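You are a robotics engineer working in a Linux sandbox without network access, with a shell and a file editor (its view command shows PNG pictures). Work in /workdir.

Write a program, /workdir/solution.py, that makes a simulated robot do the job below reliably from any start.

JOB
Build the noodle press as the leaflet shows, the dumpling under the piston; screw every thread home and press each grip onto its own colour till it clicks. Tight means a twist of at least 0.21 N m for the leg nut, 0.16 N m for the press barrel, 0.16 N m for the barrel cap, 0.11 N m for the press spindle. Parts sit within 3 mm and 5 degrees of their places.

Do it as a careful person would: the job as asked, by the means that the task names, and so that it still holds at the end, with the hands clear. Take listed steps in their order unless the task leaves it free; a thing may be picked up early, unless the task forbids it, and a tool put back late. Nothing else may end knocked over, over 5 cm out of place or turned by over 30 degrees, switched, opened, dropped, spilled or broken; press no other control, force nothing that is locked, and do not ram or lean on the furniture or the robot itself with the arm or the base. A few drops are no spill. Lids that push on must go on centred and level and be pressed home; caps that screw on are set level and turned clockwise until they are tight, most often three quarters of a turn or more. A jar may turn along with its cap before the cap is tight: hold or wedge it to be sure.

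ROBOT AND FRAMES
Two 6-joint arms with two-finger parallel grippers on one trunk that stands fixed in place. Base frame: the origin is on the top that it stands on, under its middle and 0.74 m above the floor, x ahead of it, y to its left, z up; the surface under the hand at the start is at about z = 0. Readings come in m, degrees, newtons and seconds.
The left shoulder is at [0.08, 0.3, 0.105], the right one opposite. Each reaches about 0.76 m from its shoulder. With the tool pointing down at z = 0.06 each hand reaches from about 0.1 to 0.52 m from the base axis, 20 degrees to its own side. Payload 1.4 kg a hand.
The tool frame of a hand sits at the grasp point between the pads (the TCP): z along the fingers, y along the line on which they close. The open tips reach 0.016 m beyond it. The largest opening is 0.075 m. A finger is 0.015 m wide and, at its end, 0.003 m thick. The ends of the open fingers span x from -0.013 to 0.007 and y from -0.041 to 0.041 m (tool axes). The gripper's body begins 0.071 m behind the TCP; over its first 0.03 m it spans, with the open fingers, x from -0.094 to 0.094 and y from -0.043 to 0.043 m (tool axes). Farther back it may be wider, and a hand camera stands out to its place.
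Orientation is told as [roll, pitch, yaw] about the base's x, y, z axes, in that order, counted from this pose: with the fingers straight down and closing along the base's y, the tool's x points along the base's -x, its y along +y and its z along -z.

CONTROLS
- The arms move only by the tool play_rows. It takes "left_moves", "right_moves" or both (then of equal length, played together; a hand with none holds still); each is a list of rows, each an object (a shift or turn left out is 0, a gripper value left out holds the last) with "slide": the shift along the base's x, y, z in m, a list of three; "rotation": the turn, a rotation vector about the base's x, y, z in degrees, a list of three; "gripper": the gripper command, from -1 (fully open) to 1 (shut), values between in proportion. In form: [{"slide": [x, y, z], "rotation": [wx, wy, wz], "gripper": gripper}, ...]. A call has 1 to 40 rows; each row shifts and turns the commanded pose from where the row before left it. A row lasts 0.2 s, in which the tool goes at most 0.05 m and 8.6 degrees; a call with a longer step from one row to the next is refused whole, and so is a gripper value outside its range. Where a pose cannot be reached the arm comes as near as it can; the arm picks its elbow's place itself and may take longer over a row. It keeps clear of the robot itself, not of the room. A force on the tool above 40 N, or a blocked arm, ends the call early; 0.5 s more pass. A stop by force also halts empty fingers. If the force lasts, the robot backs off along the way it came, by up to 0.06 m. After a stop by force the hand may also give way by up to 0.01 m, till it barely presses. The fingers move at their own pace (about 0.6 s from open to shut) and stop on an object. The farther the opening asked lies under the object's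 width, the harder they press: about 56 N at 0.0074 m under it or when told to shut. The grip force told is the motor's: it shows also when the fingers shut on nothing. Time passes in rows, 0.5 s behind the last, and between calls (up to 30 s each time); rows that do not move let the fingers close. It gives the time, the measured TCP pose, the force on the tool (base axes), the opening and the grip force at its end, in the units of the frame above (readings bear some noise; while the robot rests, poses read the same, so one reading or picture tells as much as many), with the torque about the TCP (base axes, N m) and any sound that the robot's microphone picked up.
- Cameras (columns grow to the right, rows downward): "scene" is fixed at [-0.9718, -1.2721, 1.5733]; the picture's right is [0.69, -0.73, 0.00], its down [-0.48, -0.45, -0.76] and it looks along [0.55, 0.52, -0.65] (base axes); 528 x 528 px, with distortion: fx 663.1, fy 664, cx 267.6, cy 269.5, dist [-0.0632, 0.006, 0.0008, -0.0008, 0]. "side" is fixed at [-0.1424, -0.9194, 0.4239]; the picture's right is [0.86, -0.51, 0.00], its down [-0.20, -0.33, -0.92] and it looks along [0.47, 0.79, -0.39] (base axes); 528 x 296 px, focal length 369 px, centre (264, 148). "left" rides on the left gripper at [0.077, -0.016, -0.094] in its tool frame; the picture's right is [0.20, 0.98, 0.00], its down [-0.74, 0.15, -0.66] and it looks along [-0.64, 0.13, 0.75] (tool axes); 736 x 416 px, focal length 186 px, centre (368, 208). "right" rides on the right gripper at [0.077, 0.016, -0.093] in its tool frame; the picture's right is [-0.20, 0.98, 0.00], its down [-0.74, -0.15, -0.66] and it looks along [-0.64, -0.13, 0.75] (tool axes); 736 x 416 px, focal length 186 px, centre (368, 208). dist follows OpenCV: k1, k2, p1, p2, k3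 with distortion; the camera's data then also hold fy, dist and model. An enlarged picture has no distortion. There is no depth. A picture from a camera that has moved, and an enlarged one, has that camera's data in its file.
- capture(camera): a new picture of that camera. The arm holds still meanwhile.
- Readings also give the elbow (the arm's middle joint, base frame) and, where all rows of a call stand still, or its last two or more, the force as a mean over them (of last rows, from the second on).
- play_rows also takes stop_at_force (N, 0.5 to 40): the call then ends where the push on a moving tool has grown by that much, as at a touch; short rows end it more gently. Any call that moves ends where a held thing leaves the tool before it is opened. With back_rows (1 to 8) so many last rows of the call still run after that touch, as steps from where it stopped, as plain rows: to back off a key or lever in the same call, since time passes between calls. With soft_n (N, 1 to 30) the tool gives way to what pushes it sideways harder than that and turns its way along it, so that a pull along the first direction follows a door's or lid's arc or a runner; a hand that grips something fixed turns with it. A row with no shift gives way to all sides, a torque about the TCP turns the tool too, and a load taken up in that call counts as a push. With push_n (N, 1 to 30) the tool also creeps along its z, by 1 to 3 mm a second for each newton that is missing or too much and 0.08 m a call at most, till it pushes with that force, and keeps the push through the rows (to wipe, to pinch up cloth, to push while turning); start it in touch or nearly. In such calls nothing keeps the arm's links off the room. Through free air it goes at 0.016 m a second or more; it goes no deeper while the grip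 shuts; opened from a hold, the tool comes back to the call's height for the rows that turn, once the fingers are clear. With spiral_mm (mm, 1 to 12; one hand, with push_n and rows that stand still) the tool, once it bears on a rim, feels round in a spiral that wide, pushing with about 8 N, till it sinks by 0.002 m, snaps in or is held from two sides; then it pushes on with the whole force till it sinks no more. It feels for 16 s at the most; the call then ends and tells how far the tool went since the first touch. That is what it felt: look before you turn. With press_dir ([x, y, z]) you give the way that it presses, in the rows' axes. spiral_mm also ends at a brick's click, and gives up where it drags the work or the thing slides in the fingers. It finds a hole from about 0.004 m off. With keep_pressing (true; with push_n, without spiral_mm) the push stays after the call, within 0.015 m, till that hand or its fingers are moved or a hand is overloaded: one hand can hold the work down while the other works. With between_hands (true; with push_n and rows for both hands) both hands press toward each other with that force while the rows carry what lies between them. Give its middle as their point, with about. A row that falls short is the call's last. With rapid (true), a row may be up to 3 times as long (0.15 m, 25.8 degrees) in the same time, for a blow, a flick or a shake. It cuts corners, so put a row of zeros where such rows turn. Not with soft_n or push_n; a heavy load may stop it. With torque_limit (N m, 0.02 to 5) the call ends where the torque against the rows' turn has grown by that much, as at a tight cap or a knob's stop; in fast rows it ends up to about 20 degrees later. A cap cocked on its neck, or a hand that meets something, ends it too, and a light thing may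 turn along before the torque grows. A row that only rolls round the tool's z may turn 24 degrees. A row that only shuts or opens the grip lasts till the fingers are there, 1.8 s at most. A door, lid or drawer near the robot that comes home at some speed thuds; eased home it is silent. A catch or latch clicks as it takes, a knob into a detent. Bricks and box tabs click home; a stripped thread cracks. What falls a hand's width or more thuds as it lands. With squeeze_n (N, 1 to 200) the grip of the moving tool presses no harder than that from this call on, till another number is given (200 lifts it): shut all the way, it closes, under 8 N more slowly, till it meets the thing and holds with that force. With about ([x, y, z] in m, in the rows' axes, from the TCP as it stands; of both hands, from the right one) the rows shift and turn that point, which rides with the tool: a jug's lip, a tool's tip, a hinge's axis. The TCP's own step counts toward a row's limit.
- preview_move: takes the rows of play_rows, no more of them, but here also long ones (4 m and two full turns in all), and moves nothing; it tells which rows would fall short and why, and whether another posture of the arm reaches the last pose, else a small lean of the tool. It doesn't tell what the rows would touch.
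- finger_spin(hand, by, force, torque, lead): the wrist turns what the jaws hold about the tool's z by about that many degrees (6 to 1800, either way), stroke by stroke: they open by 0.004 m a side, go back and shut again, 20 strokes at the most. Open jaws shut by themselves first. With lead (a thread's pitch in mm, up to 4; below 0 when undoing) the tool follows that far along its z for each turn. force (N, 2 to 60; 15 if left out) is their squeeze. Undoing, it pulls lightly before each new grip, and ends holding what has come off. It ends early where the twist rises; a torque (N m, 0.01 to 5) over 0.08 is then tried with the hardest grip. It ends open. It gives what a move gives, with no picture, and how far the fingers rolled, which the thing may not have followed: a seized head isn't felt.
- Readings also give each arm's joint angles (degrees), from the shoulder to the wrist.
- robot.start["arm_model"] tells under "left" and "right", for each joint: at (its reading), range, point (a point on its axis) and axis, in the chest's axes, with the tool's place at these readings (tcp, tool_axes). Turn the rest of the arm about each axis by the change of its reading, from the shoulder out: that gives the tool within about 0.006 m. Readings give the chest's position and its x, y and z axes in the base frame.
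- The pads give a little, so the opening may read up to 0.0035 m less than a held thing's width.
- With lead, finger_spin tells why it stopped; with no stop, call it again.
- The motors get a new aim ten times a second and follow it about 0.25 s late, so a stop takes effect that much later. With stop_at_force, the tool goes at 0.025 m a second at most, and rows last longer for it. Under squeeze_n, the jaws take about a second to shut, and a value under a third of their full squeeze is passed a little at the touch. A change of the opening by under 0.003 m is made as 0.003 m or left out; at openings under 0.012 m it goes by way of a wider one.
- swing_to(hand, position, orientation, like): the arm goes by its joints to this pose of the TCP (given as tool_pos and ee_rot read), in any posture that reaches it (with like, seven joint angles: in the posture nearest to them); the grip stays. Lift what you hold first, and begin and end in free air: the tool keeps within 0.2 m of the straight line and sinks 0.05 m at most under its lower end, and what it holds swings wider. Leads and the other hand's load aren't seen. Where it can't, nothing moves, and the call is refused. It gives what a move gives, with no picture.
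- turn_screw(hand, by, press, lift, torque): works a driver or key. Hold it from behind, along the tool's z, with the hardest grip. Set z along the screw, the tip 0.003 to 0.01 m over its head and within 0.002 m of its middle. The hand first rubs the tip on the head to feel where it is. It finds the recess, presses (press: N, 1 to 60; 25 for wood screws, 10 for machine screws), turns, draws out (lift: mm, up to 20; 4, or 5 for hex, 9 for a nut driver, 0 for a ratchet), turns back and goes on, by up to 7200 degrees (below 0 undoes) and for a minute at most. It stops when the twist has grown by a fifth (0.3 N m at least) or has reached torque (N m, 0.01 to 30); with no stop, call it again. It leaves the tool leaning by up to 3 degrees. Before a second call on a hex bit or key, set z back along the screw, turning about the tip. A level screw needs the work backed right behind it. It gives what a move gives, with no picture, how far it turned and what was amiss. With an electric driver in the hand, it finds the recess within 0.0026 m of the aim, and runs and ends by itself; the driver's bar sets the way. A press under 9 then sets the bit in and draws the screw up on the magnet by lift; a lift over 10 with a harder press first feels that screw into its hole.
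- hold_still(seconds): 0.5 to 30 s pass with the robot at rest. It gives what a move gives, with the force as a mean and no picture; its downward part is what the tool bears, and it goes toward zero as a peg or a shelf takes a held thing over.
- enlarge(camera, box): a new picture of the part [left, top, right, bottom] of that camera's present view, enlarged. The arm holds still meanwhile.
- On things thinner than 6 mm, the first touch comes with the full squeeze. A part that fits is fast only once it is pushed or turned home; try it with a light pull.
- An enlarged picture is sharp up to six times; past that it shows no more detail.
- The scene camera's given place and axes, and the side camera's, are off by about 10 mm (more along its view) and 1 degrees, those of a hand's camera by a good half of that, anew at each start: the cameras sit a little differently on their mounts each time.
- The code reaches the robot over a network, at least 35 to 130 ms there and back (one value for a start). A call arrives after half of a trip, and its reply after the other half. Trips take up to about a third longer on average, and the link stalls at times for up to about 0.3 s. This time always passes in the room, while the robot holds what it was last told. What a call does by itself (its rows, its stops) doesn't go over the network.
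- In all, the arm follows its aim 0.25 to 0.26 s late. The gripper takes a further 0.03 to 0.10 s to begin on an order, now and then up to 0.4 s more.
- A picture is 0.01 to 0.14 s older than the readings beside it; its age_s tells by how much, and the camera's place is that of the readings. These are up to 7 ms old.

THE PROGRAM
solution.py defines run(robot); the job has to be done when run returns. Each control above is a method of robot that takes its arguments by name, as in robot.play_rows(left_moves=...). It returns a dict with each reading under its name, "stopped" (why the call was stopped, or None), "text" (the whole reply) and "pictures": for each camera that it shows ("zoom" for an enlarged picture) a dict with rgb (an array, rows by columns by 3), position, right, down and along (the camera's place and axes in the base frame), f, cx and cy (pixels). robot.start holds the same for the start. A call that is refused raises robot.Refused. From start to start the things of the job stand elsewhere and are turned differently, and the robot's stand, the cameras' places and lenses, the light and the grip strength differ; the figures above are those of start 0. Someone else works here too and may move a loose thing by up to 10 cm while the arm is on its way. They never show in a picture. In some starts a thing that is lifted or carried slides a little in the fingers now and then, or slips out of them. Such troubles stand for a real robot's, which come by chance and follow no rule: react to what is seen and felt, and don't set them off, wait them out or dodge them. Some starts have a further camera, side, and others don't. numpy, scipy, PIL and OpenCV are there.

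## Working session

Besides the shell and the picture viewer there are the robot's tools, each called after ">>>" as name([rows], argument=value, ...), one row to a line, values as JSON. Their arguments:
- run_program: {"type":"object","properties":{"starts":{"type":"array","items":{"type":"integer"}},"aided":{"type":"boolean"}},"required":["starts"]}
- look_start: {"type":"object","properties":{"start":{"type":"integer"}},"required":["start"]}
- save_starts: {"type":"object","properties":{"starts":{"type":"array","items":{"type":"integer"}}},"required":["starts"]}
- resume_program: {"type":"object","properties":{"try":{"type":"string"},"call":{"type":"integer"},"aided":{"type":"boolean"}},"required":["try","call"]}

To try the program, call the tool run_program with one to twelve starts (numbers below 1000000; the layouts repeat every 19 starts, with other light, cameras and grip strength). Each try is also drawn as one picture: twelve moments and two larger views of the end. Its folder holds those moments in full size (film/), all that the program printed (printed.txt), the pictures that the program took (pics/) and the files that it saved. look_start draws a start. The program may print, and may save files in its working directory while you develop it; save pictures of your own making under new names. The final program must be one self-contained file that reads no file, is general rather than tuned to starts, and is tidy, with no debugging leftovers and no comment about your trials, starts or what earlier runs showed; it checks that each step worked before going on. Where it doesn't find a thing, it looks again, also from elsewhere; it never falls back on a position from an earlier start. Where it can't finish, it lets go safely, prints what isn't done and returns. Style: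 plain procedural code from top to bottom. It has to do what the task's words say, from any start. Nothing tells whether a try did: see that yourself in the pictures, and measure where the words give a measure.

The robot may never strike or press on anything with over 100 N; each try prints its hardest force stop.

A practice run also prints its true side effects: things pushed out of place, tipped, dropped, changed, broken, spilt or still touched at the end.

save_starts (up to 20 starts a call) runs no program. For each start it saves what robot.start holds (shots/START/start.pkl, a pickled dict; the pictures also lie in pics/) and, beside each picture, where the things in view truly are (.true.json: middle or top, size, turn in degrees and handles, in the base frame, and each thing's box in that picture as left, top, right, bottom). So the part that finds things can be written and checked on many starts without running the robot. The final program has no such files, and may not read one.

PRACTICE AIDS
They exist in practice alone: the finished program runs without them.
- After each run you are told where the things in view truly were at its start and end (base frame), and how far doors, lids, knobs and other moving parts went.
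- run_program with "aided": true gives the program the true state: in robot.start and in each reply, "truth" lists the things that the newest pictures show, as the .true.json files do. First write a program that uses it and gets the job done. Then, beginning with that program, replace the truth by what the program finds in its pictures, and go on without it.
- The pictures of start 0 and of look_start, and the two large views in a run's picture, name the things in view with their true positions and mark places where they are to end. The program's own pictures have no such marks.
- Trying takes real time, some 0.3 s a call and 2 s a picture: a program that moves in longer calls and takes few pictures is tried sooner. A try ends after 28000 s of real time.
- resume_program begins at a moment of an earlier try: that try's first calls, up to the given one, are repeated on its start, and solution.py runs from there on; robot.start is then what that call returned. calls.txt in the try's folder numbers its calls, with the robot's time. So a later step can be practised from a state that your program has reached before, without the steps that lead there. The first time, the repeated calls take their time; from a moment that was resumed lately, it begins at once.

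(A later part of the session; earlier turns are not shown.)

View /workdir/pics/a.png

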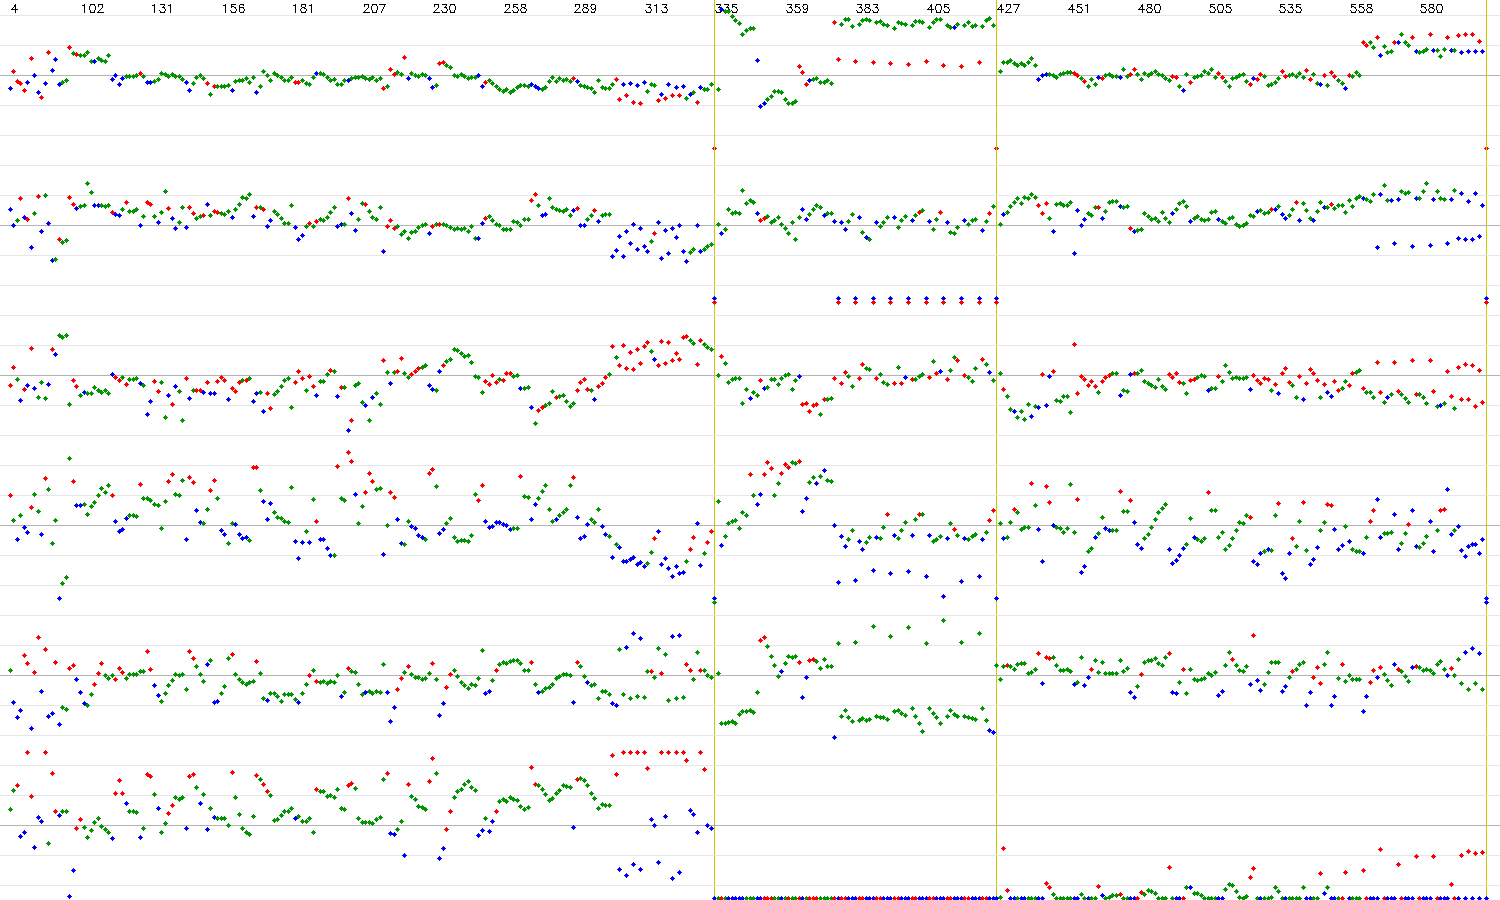

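```bash
cd /workdir; cat src/p1_arm.py src/p3_belief.py src/p5_motion.py
```

```text
"""Builds the noodle press of the leaflet with two arms and their hand cameras.

One Kalman filter holds the arms' calibration and the pose of every part. It is fed by
fitting the parts' edges in the hand cameras' pictures. Lengths are in m, angles in radians.
"""

import re

import cv2
import numpy as np
from scipy.spatial import ConvexHull
from scipy.spatial.transform import Rotation

DEG = np.pi / 180
MM = 0.001
UP = np.array([0.0, 0.0, 1.0])
SIDES = ("left", "right")
OTHER = {"left": "right", "right": "left"}
chance = np.random.default_rng(1)


# ---------------------------------------------------------------- poses

def turn(vector):
    return Rotation.from_rotvec(vector).as_matrix()


def turn_vector(axes):
    return Rotation.from_matrix(axes).as_rotvec()


def pose(position=(0, 0, 0), axes=np.eye(3)):
    position = np.asarray(position, float)
    frame = np.zeros(np.broadcast_shapes(position.shape[:-1], axes.shape[:-2]) + (4, 4))
    frame[..., :3, :3], frame[..., :3, 3], frame[..., 3, 3] = axes, position, 1
    return frame


def spin(axis, angle):
    """The turn about the x, y or z axis (0, 1, 2) as a pose."""
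    frame = np.zeros(np.shape(angle) + (4, 4)) + np.eye(4)
    a, b = (axis + 1) % 3, (axis + 2) % 3
    frame[..., a, a] = frame[..., b, b] = np.cos(angle)
    frame[..., b, a], frame[..., a, b] = np.sin(angle), -np.sin(angle)
    return frame


def raised(height):
    return pose(np.multiply.outer(height, UP))


def inverse(frame):
    axes = np.swapaxes(frame[..., :3, :3], -1, -2)
    return pose(-(axes @ frame[..., :3, 3:])[..., 0], axes)


def apply(frame, points):
    points = np.asarray(points, float)
    shift = frame[..., None, :3, 3] if points.ndim > 1 else frame[..., :3, 3]
    return points @ np.swapaxes(frame[..., :3, :3], -1, -2) + shift


def nudge(twist):
    return pose(twist[..., :3], turn(twist[..., 3:]))


def twist_of(frame):
    return np.concatenate([frame[..., :3, 3], turn_vector(frame[..., :3, :3])], axis=-1)


def adjoint(frame):
    """Carries a small motion given in the frame's own axes over to its parent's."""
    result = np.zeros((6, 6))
    result[:3, :3] = result[3:, 3:] = frame[:3, :3]
    result[:3, 3:] = np.cross(frame[:3, 3], frame[:3, :3].T).T
    return result


def between(first, last, shares):
    """Poses on the straight way from one pose to another."""
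    return first @ nudge(np.multiply.outer(shares, twist_of(inverse(first) @ last)))


def length(vectors):
    return np.linalg.norm(vectors, axis=-1)


def lean(frame):
    return np.arccos(np.clip(frame[..., 2, 2], -1, 1))


def heading(frame):
    return np.arctan2(frame[..., 1, 0], frame[..., 0, 0])


# ---------------------------------------------------------------- the arms as they are drawn

ROOT = {"left": np.array([0.06, 0.3, 0.105]), "right": np.array([0.06, -0.3, 0.105])}
LINKS = np.array([[0, 0, 0], [0.02, 0, 0], [0, 0, 0.264], [0.245, 0, 0.06], [0, 0, -0.074], [0, 0, 0]])
LINK_MASS = np.array([0, 1.4, 0.95, 0.4, 0.35, 0.6])
LINK_MIDDLE = np.array([[0, 0, 0], [0, 0, 0.132], [0.13, 0, 0.05], [0, 0, -0.06], [0, 0, -0.01], [0, 0, -0.07]])
JOINT_AXIS = (2, 1, 1, 1, 0, 2)
JOINT_LOW = np.array([-170, -86, -86, -176, -86, -116]) * DEG
JOINT_HIGH = np.array([170, 116, 83, -3, 86, 116]) * DEG
DOWNWARD = spin(1, np.pi)
WRIST_TO_TOOL = pose([-0.044, 0, -0.1663]) @ DOWNWARD
WIDEST = 0.075


def chain(joints):
    """The six links' frames and the tool's, seen from the arm's root."""
    frames = [np.eye(4)]
    for index in range(6):
        frames.append(frames[-1] @ pose(LINKS[index]) @ spin(JOINT_AXIS[index], joints[..., index]))
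    return np.stack(frames[1:] + [frames[-1] @ WRIST_TO_TOOL], axis=-3)


def solve_chain(tool):
    """The joint angles for tool poses seen from the arm's root; NaN where they are too far."""
    wrist = tool @ inverse(WRIST_TO_TOOL)
    swing = np.arctan2(wrist[..., 1, 3], wrist[..., 0, 3])
    local = spin(2, -swing) @ wrist
    pitch = np.arctan2(local[..., 0, 2], local[..., 2, 2])
    tilt = -np.arcsin(np.clip(local[..., 1, 2], -1, 1))
    roll = np.arctan2(local[..., 1, 0], local[..., 1, 1])
    out = local[..., 0, 3] - LINKS[1, 0] - LINKS[4, 2] * np.sin(pitch)
    up = local[..., 2, 3] - LINKS[4, 2] * np.cos(pitch)
    upper, fore, span = LINKS[2, 2], length(LINKS[3]), np.hypot(out, up)
    span = np.where((span > 0.08) & (span < upper + fore - 0.004), span, np.nan)
    shoulder = np.arctan2(out, up) - np.arccos((upper**2 + span**2 - fore**2) / (2 * upper * span))
    elbow = np.arccos((span**2 - upper**2 - fore**2) / (2 * upper * fore)) - np.arctan2(LINKS[3, 0], LINKS[3, 2])
    return np.stack([swing, shoulder, elbow, pitch - shoulder - elbow, tilt, roll], axis=-1)


def joint_room(joints):
    """How far the nearest joint is from its stop; below zero for what can't be reached."""
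    return np.nan_to_num(np.minimum(joints - JOINT_LOW, JOINT_HIGH - joints).min(axis=-1), nan=-9.0)


def gravity_torques(joints):
    frames = chain(joints)[..., :6, :, :]
    middles = (frames[..., :3, :3] @ LINK_MIDDLE[..., None])[..., 0] + frames[..., :3, 3]
    torques = []
    for index, axis in enumerate(JOINT_AXIS):
        lever = LINK_MASS[index:] @ (middles[..., index:, :] - frames[..., index, None, :3, 3])
        torques.append((np.cross(lever, -9.81 * UP) * frames[..., index, :3, axis]).sum(axis=-1))
    return np.stack(torques, axis=-1)


def camera_mount(side):
    mirror = 1 if side == "left" else -1
    right, along = np.array([0.2028 * mirror, 0.9792, 0]), np.array([-0.6428, 0.1332 * mirror, 0.7544])
    axes = Rotation.from_matrix(np.c_[right, np.cross(along, right), along]).as_matrix()
    return pose([0.0775, -0.016 * mirror, -0.093], axes)


# ---------------------------------------------------------------- what is believed

SLOTS = 36
DRIFT = np.array([0.45 * MM] * 3 + [0.1 * DEG] * 3)
FIXED = np.full(6, 1e-6)
belief = {"value": {}, "parent": {}, "slot": {}, "cover": np.zeros((6 * SLOTS, 6 * SLOTS))}
parts = {}
arms = {side: {} for side in SIDES}


def spread(sideways, upward, tilt, yaw):
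    """Standard deviations of a pose along and about its own axes, given in mm and degrees."""
    return np.array([sideways * MM, sideways * MM, upward * MM, tilt * DEG, tilt * DEG, yaw * DEG])


def slot(name):
    first = 6 * belief["slot"].setdefault(name, len(belief["slot"]))
    return slice(first, first + 6)


def believe(name, value, deviations, parent=None):
    """Sets a pose, or six numbers, afresh."""
    belief["value"][name], belief["parent"][name] = value, parent
    cover, own = belief["cover"], slot(name)
    cover[own, :] = cover[:, own] = 0
    cover[own, own] = np.diag(np.square(deviations))


def doubt(name, deviations, axes=np.eye(3)):
    """Allows for a part having moved by about so much along and about axes given in its own frame."""
    turning = adjoint(pose(axes=axes))
    belief["cover"][slot(name), slot(name)] += turning @ np.diag(np.square(deviations)) @ turning.T


def doubt_arm(side):
    """Forgets an arm's calibration, but for its joints' offsets as a first guess."""
    unknown = {
        "root": (pose(ROOT[side]), spread(8, 6, 0.6, 1)),
        "offsets": (belief["value"].get(side + " offsets", np.zeros(6)) * [0, 0, 0, 1, 1, 0], np.array([1, 1, 1.5, 3, 3, 3]) * DEG),
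        "sag": (np.array([0, 0.05, 0.05, 0.4, 0.4, 0]) * DEG, np.array([0, 0.06, 0.08, 0.3, 0.3, 0.3]) * DEG),
        "play": (np.zeros(6), np.array([0.05, 0.1, 0.1, 0.1, 0.1, 0.1]) * DEG),
        "drift": (np.eye(4), DRIFT),
        "camera": (camera_mount(side), spread(4, 4, 0.5, 0.5)),
    }
    for key, (value, deviations) in unknown.items():
        believe(f"{side} {key}", value, deviations, side if key == "camera" else None)


def note_joints(side, joints):
    """The part of the arm's error that no model explains is renewed as the arm moves."""
    arm, own = arms[side], slot(side + " drift")
    step = joints - arm.get("joints", joints)
    kept = np.exp(-length(step) / 0.7)
    belief["value"][side + " drift"] = nudge(kept * twist_of(belief["value"][side + " drift"]))
    belief["cover"][own, :] *= kept
    belief["cover"][:, own] *= kept
    doubt(side + " drift", DRIFT * np.sqrt(1 - kept**2))
    arm["joints"], arm["slack"] = joints, np.clip(arm.get("slack", 0) + step / (0.15 * DEG), -1, 1)


def error_terms(side, joints):
    torques = gravity_torques(joints)
    loaded = np.where([0, 1, 1, 1, 1, 0], np.tanh(torques / 0.05), arms[side]["slack"])
    return {"offsets": np.ones(6), "sag": torques, "play": loaded}


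def joint_errors(side, joints):
    return sum(belief["value"][f"{side} {key}"] * term for key, term in error_terms(side, joints).items())


def true_chain(side, joints):
    """Where the links and the tool truly are when the joints read so."""
    frames = belief["value"][side + " root"] @ chain(joints + joint_errors(side, joints))
    frames[..., 6, :, :] = frames[..., 6, :, :] @ belief["value"][side + " drift"]
    return frames


def joints_for(side, tool):
    """The joint readings at which the tool is truly at these poses."""
    value = belief["value"]
    joints = solve_chain(inverse(value[side + " root"]) @ tool @ inverse(value[side + " drift"]))
    outward = joints[..., :1] * np.sign(ROOT[side][1])
    return np.where(outward < 140 * DEG, joints - joint_errors(side, joints - joint_errors(side, joints)), np.nan)


def where(name):
    """The pose of a part, a camera or (by its side) a tool in the world, whose z is 0 on the table."""
    if name is None:
        return np.eye(4)
    if name in SIDES:
        return true_chain(name, arms[name]["joints"])[6]
    return where(belief["parent"][name]) @ belief["value"][name]


def sensitivity(name):
    """How that pose moves in the world with each number of the belief."""
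    result = np.zeros((6, 6 * SLOTS))
    if name in SIDES:
        joints = arms[name]["joints"]
        frames = true_chain(name, joints)
        axes = np.array([adjoint(frame)[:, 3 + axis] for frame, axis in zip(frames, JOINT_AXIS)]).T
        for key, term in error_terms(name, joints).items():
            result[:, slot(f"{name} {key}")] = axes * term
        result[:, slot(name + " root")] = adjoint(belief["value"][name + " root"])
        result[:, slot(name + " drift")] = adjoint(frames[6])
    elif name is not None:
        result = sensitivity(belief["parent"][name])
        result[:, slot(name)] = adjoint(where(name))
    return result


def relative_sensitivity(name, reference):
    return adjoint(inverse(where(name))) @ (sensitivity(name) - sensitivity(reference))


def deviations_of(name, reference=None):
    rows = relative_sensitivity(name, reference)
    return np.sqrt(np.abs(np.diag(rows @ belief["cover"] @ rows.T)))


def absorb(rows, root, found, left_over):
    """Takes in that a pose, whose spread was root @ root.T, is at root @ found with a spread left over."""
    gain = np.linalg.solve(root, rows @ belief["cover"]).T
    belief["cover"] -= gain @ (np.eye(len(found)) - left_over) @ gain.T
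    change = gain @ found
    for name, value in belief["value"].items():
        belief["value"][name] = value + change[slot(name)] if value.ndim == 1 else value @ nudge(change[slot(name)])


def constrain(name, reference, wanted, deviations):
    """Takes in that a part is at about this pose in the frame of the reference."""
    rows = relative_sensitivity(name, reference)
    root = np.linalg.cholesky(rows @ belief["cover"] @ rows.T + np.diag(np.square(deviations)))
    miss = twist_of(inverse(where(name)) @ where(reference) @ wanted)
    absorb(rows, root, np.linalg.solve(root, miss), np.zeros((6, 6)))


def attach(name, parent):
    """From now on the part moves with this parent."""
    change = np.eye(6 * SLOTS)
    change[slot(name)] = relative_sensitivity(name, parent)
    belief["value"][name], belief["parent"][name] = inverse(where(parent)) @ where(name), parent
    belief["cover"] = change @ belief["cover"] @ change.T


def kind_of(name):
    return name.rstrip(" 123")


def add_part(name, frame, deviations, parent=None):
    parts[name] = SHAPES[kind_of(name)]
    believe(name, frame, deviations, parent)


def middle_of(name):
    return apply(where(name), parts[name]["middle"])


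def arm_balls(side, joints, gap, links=(0, 1, 2, 3)):
    frames = true_chain(side, joints)
    balls = [moved_balls(frames[..., 6, :, :], hand_balls(gap))]
    return np.concatenate(balls + [moved_balls(frames[..., link, :, :], ARM_BALLS[link]) for link in links], axis=-2)


# ---------------------------------------------------------------- moving

TRAVEL_ROOM = 0.018
rig = {}


class Trouble(Exception):
    """A step did not go as planned."""


def read_tool(reply, side):
    axes = Rotation.from_euler("xyz", reply[side + "_ee_rot"], degrees=True).as_matrix()
    return pose(reply[side + "_tool_pos"] - ROOT[side], axes) @ DOWNWARD


def note_reading(reply):
    for side in SIDES:
        arms[side]["read"] = read_tool(reply, side)
        arms[side]["gap"] = reply[side + "_finger_gap"]
        arms[side]["grip"] = reply[side + "_finger_force"]
        arms[side]["force"] = np.array(reply[side + "_wrist_force"])
        arms[side]["twist"] = reply[side + "_ft_torque"][2]
        note_joints(side, solve_chain(arms[side]["read"]))


def order(control, **arguments):
    """Calls one of the robot's controls, and notices when a part has left a hand."""
    try:
        reply = getattr(rig["robot"], control)(**arguments)
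    except rig["robot"].Refused as refusal:
        raise Trouble(str(refusal)) from None
    rig["clicked"] = rig.get("clicked") or "click" in reply["text"]
    if "left_tool_pos" in reply:
        note_reading(reply)
        for side in SIDES:
            for name in held_by(side):
                if arms[side]["gap"] < 0.35 * arms[side]["held width"]:
                    lose(name)
                    raise Trouble("it slipped out of the hand")
    return reply


def lose(name):
    """Forgets a part, but for where it was last."""
    rig["last seen"][name] = where(name)
    del parts[name]


def held_by(side):
    return [name for name in parts if belief["parent"][name] == side]


def rows_along(tools):
    return [{"slide": (last[:3, 3] - first[:3, 3]).tolist(),
             "rotation": (turn_vector(last[:3, :3] @ first[:3, :3].T) / DEG).tolist()} for first, last in zip(tools, tools[1:])]


def rows_through(side, tools, pace):
    """Rows along a fine path of read poses, at that share of the full speed, easing in and out."""
    tools = np.concatenate([arms[side]["read"][None], tools])
    steps = twist_of(inverse(tools[:-1]) @ tools[1:])
    efforts = np.r_[0, np.cumsum(np.maximum(length(steps[:, :3]) / 0.048, length(steps[:, 3:]) / (8.3 * DEG)) + 1e-9)]
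    count = int(np.ceil(efforts[-1] / pace + (1 if efforts[-1] > 0.6 * pace else 0)))
    shares = np.r_[0.5, np.ones(count - 2), 0.5] if count > 1 else np.ones(1)
    marks = np.interp(np.cumsum(shares) / shares.sum() * efforts[-1], efforts, np.arange(len(tools)))
    indices = np.minimum(marks.astype(int), len(steps) - 1)
    return rows_along([tools[0], *tools[indices] @ nudge((marks - indices)[:, None] * steps[indices])])


def grip_row(gap):
    return {"gripper": float(np.clip(1 - 2 * gap / WIDEST, -1, 1))}


def play(side, joints, pace=1.0, rest=1, gap=None, **options):
    """Sets the fingers' gap, if given, and sends the arm through these joint readings; tells why it was stopped."""
    tools = chain(np.atleast_2d(joints))[:, 6]
    if np.isnan(tools).any():
        return "out of reach"
    rows = ([] if gap is None else [grip_row(gap)]) + rows_through(side, tools, pace) + [{"slide": [0, 0, 0]}] * rest
    for first in range(0, len(rows), 40):
        stopped = order("play_rows", **{side + "_moves": rows[first:first + 40]}, rapid=bool(pace > 1), **options)["stopped"]
        if stopped:
            return stopped
    return None


def slide_to(side, tool, pace=0.5, **options):
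    """Takes the tool straight to a true pose."""
    return play(side, joints_for(side, between(where(side), tool, np.linspace(0, 1, 13)[1:])), pace, **options)


def read_way(side, way):
    """A true direction as the arm's readings count it."""
    here, there = chain(joints_for(side, pose(np.outer([0, 0.004], way)) @ where(side)))[:, 6, :3, 3]
    return np.nan_to_num((there - here) / length(there - here), nan=0.0).tolist()


def push(side, way, force, seconds, **options):
    """Feels its way along a direction till it bears with that force."""
    rows = [{"slide": [0, 0, 0]}] * min(40, round(seconds / 0.2))
    return order("play_rows", **{side + "_moves": rows}, push_n=force, press_dir=read_way(side, way), **options)


def set_gap(side, gap, **options):
    return order("play_rows", **{side + "_moves": [grip_row(gap)]}, **options)


def clearance(side, joints, gap, load=None, skip=()):
    """The least distance between the arm, with a load of balls in its tool's frame, and anything else."""
    reachable = joint_room(joints) > 0
    result = np.full(reachable.shape, -1.0)
    if not reachable.any():
        return result
    balls = arm_balls(side, joints[reachable], gap, links=(3, 2, 1))
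    hand = len(hand_balls(gap))
    if load is not None:
        balls = np.concatenate([moved_balls(true_chain(side, joints[reachable])[:, 6], load), balls], axis=1)
        hand += len(load)
    centres, radii = balls[..., :3], balls[..., 3]
    wall = where("leaflet")[0, 3] + 0.19 if "leaflet" in parts else 0.45 + 0.55 * centres[..., 2]
    gaps = np.minimum(centres[..., 2] - rig["floor"], wall - centres[..., 0])
    for name, model in parts.items():
        if name not in skip and belief["parent"][name] != side:
            frame = where(name)
            near = length(centres - apply(frame, model["middle"])) < model["radius"] + radii + 0.035
            if near.any():
                gaps[near] = np.minimum(gaps[near], distance_to(model, apply(inverse(frame), centres[near])))
    other = arm_balls(OTHER[side], arms[OTHER[side]]["joints"], arms[OTHER[side]]["gap"])
    other = other[other[:, 3] > 0.004]
    for ball in other[(length(other[:, None, :3] - centres[:, ::8].reshape(-1, 3)) < 0.2).any(axis=1)]:
        gaps = np.minimum(gaps, length(centres - ball[:3]) - ball[3] - 0.02)
    own = true_chain(side, joints[reachable])
    for link, link_balls in ((0, ARM_BALLS[0]), (1, ARM_BALLS[1][:3])):
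        for ball in np.moveaxis(moved_balls(own[:, link], link_balls), 1, 0):
            gaps[:, :hand] = np.minimum(gaps[:, :hand], length(centres[:, :hand] - ball[:, None, :3]) - ball[:, 3:])
    result[reachable] = np.minimum((gaps - radii).min(axis=1), 0.035)
    return result


def refused_rows(side, joints):
    """The steps between these joint readings at which the robot, which keeps clear of itself, would fall short."""
    tools = true_chain(side, joints)[:, 6]
    if length(tools[:, None, :2, 3] - [ROOT[side][:2], (0, 0)]).min() > 0.21:
        return []
    text = order("preview_move", **{side + "_moves": rows_along(chain(joints)[:, 6])})["text"]
    refused = re.search(r"fall short: row ([\d, ]+)", text)
    return [int(row) for row in re.findall(r"\d+", refused.group(1))] if refused else []


def permitted(side, tools, gap):
    """Whether the hand may go to these poses, as far as that can be told from where it is."""
    if length(tools[:, None, :2, 3] - [ROOT[side][:2], (0, 0)]).min() > 0.21:
        return True
    if abs(arms[side]["gap"] - gap) > 2 * MM and not held_by(side):
        set_gap(side, gap, squeeze_n=200)
    goals = joints_for(side, tools)
    rows = refused_rows(side, np.vstack([np.linspace(arms[side]["joints"], goals[0], 8), goals[1:]])) or [0]
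    too_far_to_tell = rows[0] < 7 and abs(arms[side]["joints"][0] - goals[0, 0]) > 25 * DEG
    return rows[-1] < 7 or too_far_to_tell


def load_balls(name, in_hand):
    samples = np.vstack(parts[name]["edges"])[::8, :3]
    points = apply(in_hand, np.vstack([parts[name]["corners"][::2], samples]))
    return np.c_[points, np.zeros(len(points))]


def load_of(side):
    return load_balls(held_by(side)[0], belief["value"][held_by(side)[0]]) if held_by(side) else None


def joint_line(first, last):
    return np.linspace(first, last, 2 + int(length((last - first) * [1, 1, 1, 0.6, 0.6, 0.4]) / 0.025))


def room_at(side, joints):
    """The clearance of the arm with its present grip and load."""
    return clearance(side, np.clip(joints, JOINT_LOW + 1e-3, JOINT_HIGH - 1e-3), arms[side]["gap"], load_of(side))


def way_out(side, joints):
    """Joint readings close by, with more room, that the arm can go to straight from these."""
    for _ in range(3):
        room = room_at(side, joints[None])[0]
        if room > 0.7 * TRAVEL_ROOM:
            return
        twists = chance.normal(size=(200, 6)) * [0.012, 0.008, 0.012, 0.15, 0.15, 0.05] + [0, 0, -0.022, 0, 0, 0]
        ends = joints_for(side, true_chain(side, joints)[6] @ nudge(twists))
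        ends = ends[joint_room(ends) > DEG]
        rooms = room_at(side, np.linspace(joints, ends, 7)[1:])
        worth = np.where(rooms.min(axis=0) > min(room, 3 * MM) - MM, rooms[-1] + 2 * rooms.min(axis=0), -1)
        if not len(ends) or worth.max() == -1:
            return
        joints = ends[worth.argmax()]
        yield joints


def get_clear(side):
    for joints in way_out(side, arms[side]["joints"]):
        play(side, joint_line(arms[side]["joints"], joints)[1:], 0.5, rest=0)


def free_ways(side, start, goal, detours=120):
    """Ways to the goal that touch nothing known, as their corners in joint readings, the shortest first."""
    ends = np.array([start, goal])
    slack = room_at(side, ends) - MM

    def free(first, last):
        joints = joint_line(first, last)
        needed = np.minimum(TRAVEL_ROOM, (slack + 0.03 * length(joints[:, None] - ends)).min(axis=1))
        return all((room_at(side, joints[some]) >= needed[some]).all() for some in (slice(None, None, 5), slice(None)))

    if free(start, goal):
        yield [start, goal]
    vias = chance.normal(size=(4 * detours, 6)) * [0.25, 0.35, 0.35, 0.4, 0.3, 0.3] + [0, -0.3, -0.1, 0, 0, 0]
    vias = vias * chance.uniform(0.2, 1.5, (len(vias), 1)) + start + (goal - start) * chance.uniform(-0.1, 1.1, (len(vias), 1))
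    vias = vias[(joint_room(vias) > 4 * DEG) & (room_at(side, vias) > TRAVEL_ROOM + 0.005)]
    from_start, to_goal = [], []
    for via in vias[np.argsort(length(vias - start) + length(vias - goal))][:detours]:
        leaves, arrives = free(start, via), free(via, goal)
        if leaves and arrives:
            yield [start, via, goal]
        pairs = [(via, late) for late in to_goal[-3:] if leaves] + [(early, via) for early in from_start[-3:] if arrives]
        yield from ([start, early, late, goal] for early, late in pairs if not (leaves and arrives) and free(early, late))
        from_start += [via] * leaves
        to_goal += [via] * arrives


def ways_to(side, goal):
    """The straight way if it is free, then ways that first leave and last enter any narrow place."""
    start = arms[side]["joints"]
    yield from free_ways(side, start, goal, 0)
    for _ in range(2):
        out, into = [start, *way_out(side, start)], [goal, *way_out(side, goal)]
        for _, corners in zip(range(12), free_ways(side, out[-1], into[-1])):
            yield out[:-1] + corners + into[-2::-1]


def travel(side, goal):
    """Takes the arm around all known things to these joint readings; tells whether it arrived."""
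    for corners in ways_to(side, goal) if joint_room(goal) > 0 else ():
        legs = list(zip(corners, corners[1:]))
        steps = [np.linspace(*leg, 1 + min(12, 40 // len(legs)))[1:] for leg in legs]
        if not refused_rows(side, np.vstack([corners[0], *steps])):
            stopped = any(play(side, joint_line(*leg)[1:], 0.75 if held_by(side) else 1.0, rest=0) for leg in legs)
            return not stopped and length(arms[side]["joints"] - goal) < 6 * DEG
    return False


def come_to(side, tool):
    """Travels to a true pose in a narrow place, the last of the way slowly; tells whether it arrived."""
    goal = joints_for(side, tool)
    way = [goal, *way_out(side, goal)] if joint_room(goal) > 0 else [goal]
    return travel(side, way.pop()) and not any(
        play(side, joint_line(arms[side]["joints"], joints)[1:], 0.4, rest=0) for joints in way[::-1])
```

```bash
cd /workdir; cat src/p7_handling.py src/p8_fitting.py
```

```text
# ---------------------------------------------------------------- taking and setting down

PAD = np.array([0, 0, 9 * MM])
OPENING = 14 * MM
SEEN = 0.45
BULK = hand_balls(0.02)[::2]
GRASPS = {  # pads' place (x, y) and heights on the part, width, directions, side tilt, dislike
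    "dish": [((0, 50), (19,), 2, (0,), -33, 0)],
    "leg": [((0, 0), (52, 60), 14, (0,), 0, 0)],
    "plate": [((0, 0), (18.5, 21), 62, range(0, 120, 15), 0, 0), ((0, 52), (9, 11), 26, (90, 270), 0, 1)],
    "nut": [((0, 0), (10.5, 12), 27, (0,), 0, 0)],
    "die": [((0, 0), (15, 17), 54, (0,), 0, 0)],
    "barrel": [((0, 0), (36, 48, 62), 55, (0,), 0, 0)],
    "dumpling": [((0, 0), (31,), 42, (0,), 0, 0)],
    "piston": [((0, 0), (25, 27), 16, (0,), 0, 0)],
    "cap": [((0, 0), (22, 24), 31, (0,), 0, 0), ((0, 0), (10,), 62, (0,), 0, 0.3)],
    "spindle": [((0, 0), (56,), 16, (0, 180), 0, 0)],
}
GIRTHS = {  # the heights and widths at which a part that is tipped over can be held from any side
    "leg": ((52, 14),), "nut": ((9, 27),), "die": ((7.5, 54),), "barrel": ((48, 55),), "dumpling": ((18, 42),),
    "piston": ((5, 48), (22, 16)), "cap": ((6.5, 62), (20, 31)), "spindle": ((28, 12),),
    "red grip": ((16, 20.6),), "green grip": ((16, 20.6),)}


def grasps_of(entries):
    """The tool's poses in the part's frame, the widths between the pads, and how little each is liked."""
    tools, widths, dislikes = [], [], []
    tilts = np.arange(-30, 70, 7.5)
    for place, heights, width, yaws, side_tilt, dislike in entries:
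        for rank, height in enumerate(heights):
            for yaw in yaws:
                tools.append(pose(np.array([*place, height]) * MM) @ spin(2, yaw * DEG) @ spin(0, side_tilt * DEG)
                             @ spin(1, -tilts * DEG) @ DOWNWARD @ pose(-PAD))
                widths.append(np.full(len(tilts), width * MM))
                dislikes.append(dislike + 0.3 * rank + np.abs(tilts) / 60)
    return np.concatenate(tools), np.concatenate(widths), np.concatenate(dislikes)


def grasps_all_round(name):
    """The same for a part that is tipped over."""
    tools, widths, dislikes = [], [], []
    tilts = np.arange(-180, 180, 7.5)
    for height, width in GIRTHS[kind_of(name)]:
        for yaw in (90, 270) if name == "spindle" else (0,):
            for shy in (0, 2.5, 5):
                tools.append(raised(height * MM) @ spin(2, yaw * DEG) @ spin(1, -tilts * DEG) @ raised(shy * MM) @ DOWNWARD @ pose(-PAD))
                widths.append(np.full(len(tilts), width * MM))
                dislikes.append(shy / 8 + np.abs(tilts - 60) / 120)
    return np.concatenate(tools), np.concatenate(widths), np.concatenate(dislikes)


def likenesses(name):
    """The turns that leave a part as it was."""
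    turns = spin(2, np.arange(0, 360, 360 / (SHAPES[kind_of(name)]["repeats"] or 24)) * DEG)
    return np.concatenate([turns, turns @ raised(36 * MM) @ DOWNWARD]) if name == "dumpling" else turns


def strain(side, tools):
    """How awkward tool poses are for an arm; infinite where it can't take them."""
    joints = joints_for(side, tools)
    room, reach = joint_room(joints), length(tools[..., :2, 3] - ROOT[side][:2])
    cost = np.exp(-np.maximum(room, 0) / (8 * DEG)) + 0.25 * joints[..., 5] ** 2 + 0.8 * joints[..., 4] ** 2
    lowest = (tools[..., 2, :3] @ BULK[:, :3].T + tools[..., 2, 3:] - BULK[:, 3]).min(axis=-1)
    return np.where((room > 1.5 * DEG) & (lowest > -3 * MM), cost + (np.maximum(reach - 0.35, 0) / 0.12) ** 2, np.inf)


def drawn_back(tools, distance):
    return tools @ raised(-distance)


def back_off_distance(name, grasp):
    """How far the open hand has to go back along its fingers to be clear of the part."""
    return np.clip(0.028 - apply(inverse(grasp), parts[name]["corners"])[:, 2].min(), 0.035, 0.07)


def path_cost(side, tools):
    """The strain of the worst of the poses along the first axis."""
    return strain(side, tools).max(axis=0)


def open_gap(width):
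    return min(width + OPENING, WIDEST)


def release_gap(name, width):
    """The barrel leaves the fingers little room to open."""
    return min(width + (4.5 if name in ("dumpling", "piston") else 11) * MM, WIDEST)


def lift_of(name):
    return 0.04 if belief["parent"][name] else 0.025


def pick_poses(name, tools):
    return np.array([tools, drawn_back(tools, 0.025), drawn_back(tools, 0.05), raised(lift_of(name)) @ tools])


def place_poses(tools, frames, rise, sweep):
    """The tool where it sets a part down, as it then draws back or turns the part, and where it came from."""
    after = [frames @ spin(2, -share * sweep) @ inverse(frames) @ tools if sweep else drawn_back(tools, 0.04 * share)
             for share in (0.5, 1)]
    return np.array([tools, *after, raised(rise) @ tools])


def crowding(side, paths, gap, skip=()):
    """What each path (the poses along the first axis) costs for lack of room; infinite where the arm would touch."""
    room = clearance(side, joints_for(side, paths), gap, skip=skip)
    return np.where(room.min(axis=0) > 0.7 * MM, np.exp(-room.min(axis=0) / (1.5 * MM)) + np.exp(-room[-1] / (8 * MM)), np.inf)


def plan_move(name, goals, rise, sweep=0.0, sides=SIDES):
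    """The cheapest arm and grasp, as a tool pose in the part's frame, that takes the part to one of the goals."""
    upright = lean(where(name) @ likenesses(name)).min() < 25 * DEG and lean(goals).min() < 25 * DEG
    all_round = kind_of(name) in GIRTHS and not (upright and kind_of(name) in GRASPS)
    grasps, widths, dislikes = grasps_all_round(name) if all_round else grasps_of(GRASPS[kind_of(name)])
    dislikes += rig["unrest"] * chance.random(len(dislikes))
    turned_grasps = likenesses(name)[None] @ grasps[:, None]
    picks = pick_poses(name, where(name) @ turned_grasps)
    places = place_poses(goals[None] @ grasps[:, None], goals[None], rise, sweep)
    best = {"cost": np.inf}
    for side in sides:
        pick_costs, place_costs = 0.5 * path_cost(side, picks), path_cost(side, places)
        pick_costs += rig["unrest"] * (chance.random(pick_costs.shape[1]) + chance.random())
        bounds = pick_costs.min(axis=1) + place_costs.min(axis=1) + dislikes
        for number in np.argsort(bounds):
            if not bounds[number] < best["cost"] - 0.3:
                break
            gap, ways = open_gap(widths[number]), np.argsort(place_costs[number])[:12]
            pick_costs[number] += crowding(side, picks[:3, number], gap)
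            if pick_costs[number].min() == np.inf:
                continue
            cramped = crowding(side, places[:, number, ways], release_gap(name, widths[number]), [name])
            place_cost = (place_costs[number, ways] + cramped).min()
            costs = pick_costs[number] + place_cost + dislikes[number]
            for way in np.argsort(costs):
                if costs[way] < best["cost"] and permitted(side, picks[2::-1, number, way], gap + 4 * MM):
                    best = {"side": side, "grasp": turned_grasps[number, way], "width": widths[number],
                            "cost": costs[way], "placing": place_cost + dislikes[number]}
    return best if best["cost"] < np.inf else None


def settle(side, tool, near=0.5 * MM):
    """Brings the tool to a true pose close by, making up for the joints' friction."""
    for _ in range(3):
        miss = twist_of(inverse(where(side)) @ tool)
        if length(miss[:3]) < near and length(miss[3:]) < near / 0.08:
            return
        play(side, joints_for(side, tool), 0.5, rest=0)


def inspect(side, *names, around=None):
    """Fits the named parts, and others that show, in a close-up; tells how well the named ones matched."""
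    picture = close_up(side, np.vstack([corners_of(name) for name in names]) if around is None else around, 1.5)
    matches = track_all(picture, dict.fromkeys(names)) if picture else {}
    return [matches.get(name) or 0.0 for name in names]


def look_from_elsewhere(side, name):
    """Takes the camera to a fresh view of the part, and tells how well it matches there."""
    park(OTHER[side])
    points = apply(where(name), np.vstack(parts[name]["edges"])[::3, :3])
    steep = (68, 90) if belief["parent"][name] == "barrel" and name != "cap" else (25, 85)
    choices = np.vstack([viewpoints(side, middle_of(name), (0.11, 0.22), steep) for _ in range(2)])
    choices = choices[np.argsort(length(choices - arms[side]["joints"]))[:50]]
    eyes = (true_chain(side, choices)[:, 6] @ belief["value"][side + " camera"])[:, :3, 3]
    shown = np.array([np.mean(~hidden_by_parts(eye, points)) for eye in eyes])
    for index in np.argsort(-shown / (1 + 0.15 * length(choices - arms[side]["joints"])))[:3]:
        if travel(side, choices[index]):
            return inspect(side, belief["parent"][name] or name, name, around=corners_of(name))[1]
    return 0.0


def confirm(side, name):
    """Makes sure that a part which the hand has let go of shows where it is believed to be."""
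    if inspect(side, belief["parent"][name] or name, name, around=corners_of(name))[1] > SEEN:
        return
    withdraw(side)
    for slack in (1, 3):
        doubt(name, slack * spread(1, 1, 1.5, 2))
        if look_from_elsewhere(side, name) > SEEN:
            return
    lose(name)
    raise Trouble("it is not where it was put")


def grip_part(side, name, plan):
    """Shuts the hand on the part; the dumpling is squashed only so far that it keeps no dent."""
    soft = name == "dumpling"
    set_gap(side, plan["width"] - 5.5 * MM if soft else 0, squeeze_n=200)
    if arms[side]["grip"] < 1 if soft else abs(arms[side]["gap"] - plan["width"] + 1.5 * MM) > 4 * MM:
        doubt(name, spread(3, 1, 1, 3))
        raise Trouble("the fingers did not close on it")
    doubt(name, np.array([0.5 * MM, 2 * MM, 0.5 * MM, 1.5 * DEG, 1 * DEG, 2 * DEG]), plan["grasp"][:3, :3])
    rig["taken from"][name] = belief["parent"][name], belief["value"][name]
    attach(name, side)
    arms[side]["held width"] = plan["width"]


def check_held(side, name, match):
    """Makes sure that the part shows in the hand, if need be where it has slid or swung to."""
    for _ in range(2):
        if match > SEEN - 0.1:
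            return
        doubt(name, np.array([8 * MM, 1 * MM, 8 * MM, 2 * DEG, 20 * DEG, 2 * DEG]), belief["value"][name][:3, :3].T)
        match = inspect(side, name)[0]
    if match < SEEN and arms[side]["grip"] < 1:
        lose(name)
    if match < SEEN:
        raise Trouble("it does not show in the hand")


def approach(name, plan):
    """Brings the open hand before the part and makes sure that the part is still there."""
    side, grasp = plan["side"], plan["grasp"]
    back = back_off_distance(name, grasp)
    park(OTHER[side])
    set_gap(side, open_gap(plan["width"]), squeeze_n=200)
    while back > 0.02 and strain(side, drawn_back(where(name) @ grasp, back)) == np.inf:
        back -= 0.005
    if not travel(side, joints_for(side, drawn_back(where(name) @ grasp, back))):
        raise Trouble("the way to it is blocked")
    look_round(side, LOOSE_PARTS)
    if name in parts and inspect(side, name)[0] < 0.4:
        lose(name)
    if name not in parts or length(miss_of(side, drawn_back(where(name) @ grasp, back))[:3]) > 0.02:
        raise Trouble("it is no longer where it was")
    if not permitted(side, pick_poses(name, where(name) @ grasp)[2::-1], open_gap(plan["width"])):
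        raise Trouble("the hand would come too near the robot's body")
    settle(side, drawn_back(where(name) @ grasp, back), 1.5 * MM)


def take(name, plan):
    """Picks the part up as planned."""
    side, grasp, lift = plan["side"], plan["grasp"], lift_of(name)
    approach(name, plan)
    if slide_to(side, drawn_back(where(name) @ grasp, 0.008), 0.4):
        raise Trouble("the hand met something")
    inspect(side, name)
    slide_to(side, where(name) @ grasp, 0.3)
    settle(side, where(name) @ grasp, 0.8 * MM)
    grip_part(side, name, plan)
    inspect(side, name)
    lifted = raised(lift) @ where(side)
    slide_to(side, lifted if permitted(side, lifted[None], arms[side]["gap"]) else drawn_back(where(side), 0.045), 0.3)
    doubt(name, spread(0.3, 0.3, 0.7, 0.7))
    check_held(side, name, inspect(side, name)[0])


def hover(side, name, goals, rise, sweep=0.0):
    """Carries the held part to that height over the best of the goals and tells which."""
    places = place_poses(tool_for(name, goals), goals, rise, sweep)
    costs = path_cost(side, places)
    ways = np.argsort(costs)[:12]
    room = clearance(side, joints_for(side, places[:, ways]), arms[side]["gap"] + 0.006).min(axis=0)
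    costs = np.where(room > -1.5 * MM, costs[ways] + np.exp(-room / (1.5 * MM)), np.inf)
    if costs.min() == np.inf or not travel(side, joints_for(side, places[-1, ways[costs.argmin()]])):
        raise Trouble("its place can't be reached with this grasp")
    doubt(name, spread(0.2, 0.2, 0.5, 0.5))
    return ways[costs.argmin()]


def tool_for(name, frame):
    """The tool's pose that puts the held part at this one."""
    return frame @ inverse(belief["value"][name])


def miss_of(name, frame):
    """What the part lacks of being at this pose, along and about the pose's axes."""
    return twist_of(inverse(frame) @ where(name))


def let_go(side, name, holder):
    """Opens the hand; the part stays with the holder, or on the table."""
    attach(name, holder)
    set_gap(side, release_gap(name, arms[side]["held width"]), squeeze_n=200)


def draw_back(side, back=0.04):
    """Takes the hand back along its fingers, and on till it has room."""
    while back > 0.005 and strain(side, drawn_back(where(side), back)) == np.inf:
        back -= 0.005
    slide_to(side, drawn_back(where(side), back), 0.5, rest=0)
    get_clear(side)


def lower(side, name, frame):
    """Lowers the held part till it is at that pose or sits on something."""
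    for _ in range(12):
        above = (where(name) - frame)[2, 3]
        step = min(above + 1.2 * MM, 4.5 * MM)
        slide_to(side, raised(-step) @ where(side), 0.1, rest=0)
        if above < 3.3 * MM or above - (where(name) - frame)[2, 3] < 0.3 * step:
            return


def withdraw(side):
    """Takes a hand away from whatever it is near."""
    if held_by(side):
        slide_to(side, raised(0.02) @ where(side), 0.3)
        get_clear(side)
    elif room_at(side, arms[side]["joints"][None])[0] < 0.7 * TRAVEL_ROOM or arms[side]["grip"] > 2:
        set_gap(side, min(arms[side]["gap"] + 0.012, WIDEST), squeeze_n=200)
        draw_back(side)


def free_places(name, sides):
    """Bare places on the table for the part, those that are handiest for these arms first."""
    cells = np.stack(np.meshgrid(np.arange(0.06, 0.44, 0.02), np.arange(-0.6, 0.6, 0.02), 0), axis=-1).reshape(-1, 3)
    room = np.min([distance_to(model, apply(inverse(where(other)), cells + 0.005 * UP))
                   for other, model in parts.items() if other != name], axis=0)
    room = np.minimum(room, length(cells - where("base")[:3, 3]) - 0.125) - parts[name]["radius"]
    on_mat = (length(cells[:, None] - rig["mat"]) < parts[name]["radius"] + 0.012).sum(axis=1) > 2
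    reaches = np.array([length((cells - ROOT[side])[:, :2]) for side in sides])
    costs = np.square(np.maximum(reaches - 0.26, 0.2 - reaches).clip(0) / 0.12).sum(axis=0) + 2 * np.exp(-room / 0.025)
    costs += chance.uniform(0, 0.3, len(cells))
    usable = np.flatnonzero((room > 0.015) & ~on_mat)
    return cells[usable[np.argsort(costs[usable])]]


def set_down(side, name, frames):
    """Sets the held part down on the table at the best of these poses."""
    frame = frames[hover(side, name, frames, 0.02)]
    inspect(side, name)
    slide_to(side, tool_for(name, raised(5 * MM) @ frame), 0.3, rest=0)
    lower(side, name, frame)
    let_go(side, name, None)
    draw_back(side)
    believe(name, pose((where(name) - frame)[:3, 3] * [1, 1, 0]) @ frame, FIXED)
    doubt(name, spread(2.5, 0.3, 0.3, 3), frame[:3, :3].T)
    confirm(side, name)


# ---------------------------------------------------------------- putting parts in

ENTRIES = {
    # heights over the seat in mm at which the part meets its mouth and at which the hand has taken it far enough,
    # the radius of the fit (below 0 if the part has the hole), and the tilt in degrees with which it is worked in
    "dish": (3.5, 0, 40, 0),
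    "leg": (22, 0, 9.9, 15),
    "plate": (25.6, 0, -4.75, 0),
    "nut": (15.6, 7, -4, 12),
    "die": (7, 0, 27, 6),
    "barrel": (7, 5.6, -31, 6),
    "dumpling": (75, 54, 21, 0),
    "piston": (39, 2, 24, 7),
    "cap": (10, 8, -28, 6),
    "spindle": (26, 23, 6, 0),
    "red grip": (17.3, 4, -3.8, 12),
    "green grip": (17.3, 4, -3.8, 12),
}


def move_part(side, name, frames, pace=0.5):
    """Takes the held part through these poses."""
    frames = np.concatenate([where(name)[None], np.reshape(frames, (-1, 4, 4))])
    fine = np.concatenate([between(a, b, np.linspace(0, 1, 7)[1:]) for a, b in zip(frames, frames[1:])])
    return play(side, joints_for(side, tool_for(name, fine)), pace, rest=0)


def tipped(name, mouth, azimuth, shift, height, share=1.0):
    """The part over its mouth, tipped toward the azimuth, its lowest point that far past the wall and that high."""
    radius, tilt = ENTRIES[kind_of(name)][2:]
    toe = pose([abs(radius) * MM, 0, 0])
    return (mouth @ spin(2, azimuth) @ pose([np.sign(radius) * shift, 0, height]) @ toe @ spin(1, share * tilt * DEG)
            @ inverse(toe) @ spin(2, -azimuth))


def tip_in(side, name, mouth, azimuth):
    """Dips one edge of the part past the rim, slides it against the wall and stands the part up."""
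    radius, tilt = ENTRIES[kind_of(name)][2:]
    aside, dip = min(3.5, 0.5 * abs(radius)) * MM, min(2.2, abs(radius) * tilt * DEG) * MM
    for height in (7 * MM, 4 * MM, 1.5 * MM, -dip):
        move_part(side, name, tipped(name, mouth, azimuth, -aside, height))
    pressed = tipped(name, mouth, azimuth, 6 * MM, -dip)
    move_part(side, name, pressed, 0.08)
    lag = pose((where(name) - pressed)[:3, 3] * [1, 1, 0])
    move_part(side, name, lag @ np.array([tipped(name, mouth, azimuth, 5 * MM, -dip - 2.5 * MM, 0), mouth @ raised(-5 * MM)]), 0.3)


def tipping_ways(side, name, mouth):
    """The azimuths toward which the part can be tipped, the easiest first."""
    azimuths = np.arange(45, 405, 90 if kind_of(name) == "leg" else 30) * DEG
    tools = tool_for(name, np.array([[tipped(name, mouth, one, shift, -2 * MM) for one in azimuths] for shift in (-4 * MM, 6 * MM)]))
    costs = path_cost(side, tools)
    room = clearance(side, joints_for(side, tools[0]), arms[side]["gap"])
    return [azimuths[index] for index in np.argsort(costs) if costs[index] < np.inf and room[index] > -0.5 * MM]


def enter(side, name, holder, seat):
    """Works the held part into the mouth over its seat; tells whether it went in."""
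    height, enough, _, tilt = ENTRIES[kind_of(name)]
    shallow = height - enough < 3.2
    for attempt in range(10):
        look_at_fit(side, name, holder, seat)
        mouth = where(holder) @ seat @ raised(height * MM) @ pose([*chance.normal(size=2) * min(attempt, 4) * 0.2 * MM, 0])
        ways = tipping_ways(side, name, mouth) if tilt and not (shallow and attempt % 2 == 0) else []
        if ways:
            tip_in(side, name, mouth, ways[attempt // (1 + shallow) % min(len(ways), 4)])
        else:
            for above in (6, 3.5, 1.5, -4.5):
                move_part(side, name, mouth @ raised(above * MM), 0.5 if above > 0 else 0.05)
        if shallow:
            look_at_fit(side, name, holder, seat)
        miss = miss_of(name, where(holder) @ seat @ raised(height * MM))
        if miss[2] < -3 * MM or shallow and miss[2] < 0 and length(miss[:2]) < 1.3 * MM:
            return True
        move_part(side, name, mouth @ raised(8 * MM), 0.2)
    return False


def look_at_fit(side, name, holder, seat):
    around = np.vstack([corners_of(name), apply(where(holder) @ seat, parts[name]["corners"])])
    check_held(side, name, inspect(side, holder, name, around=around)[1])
```

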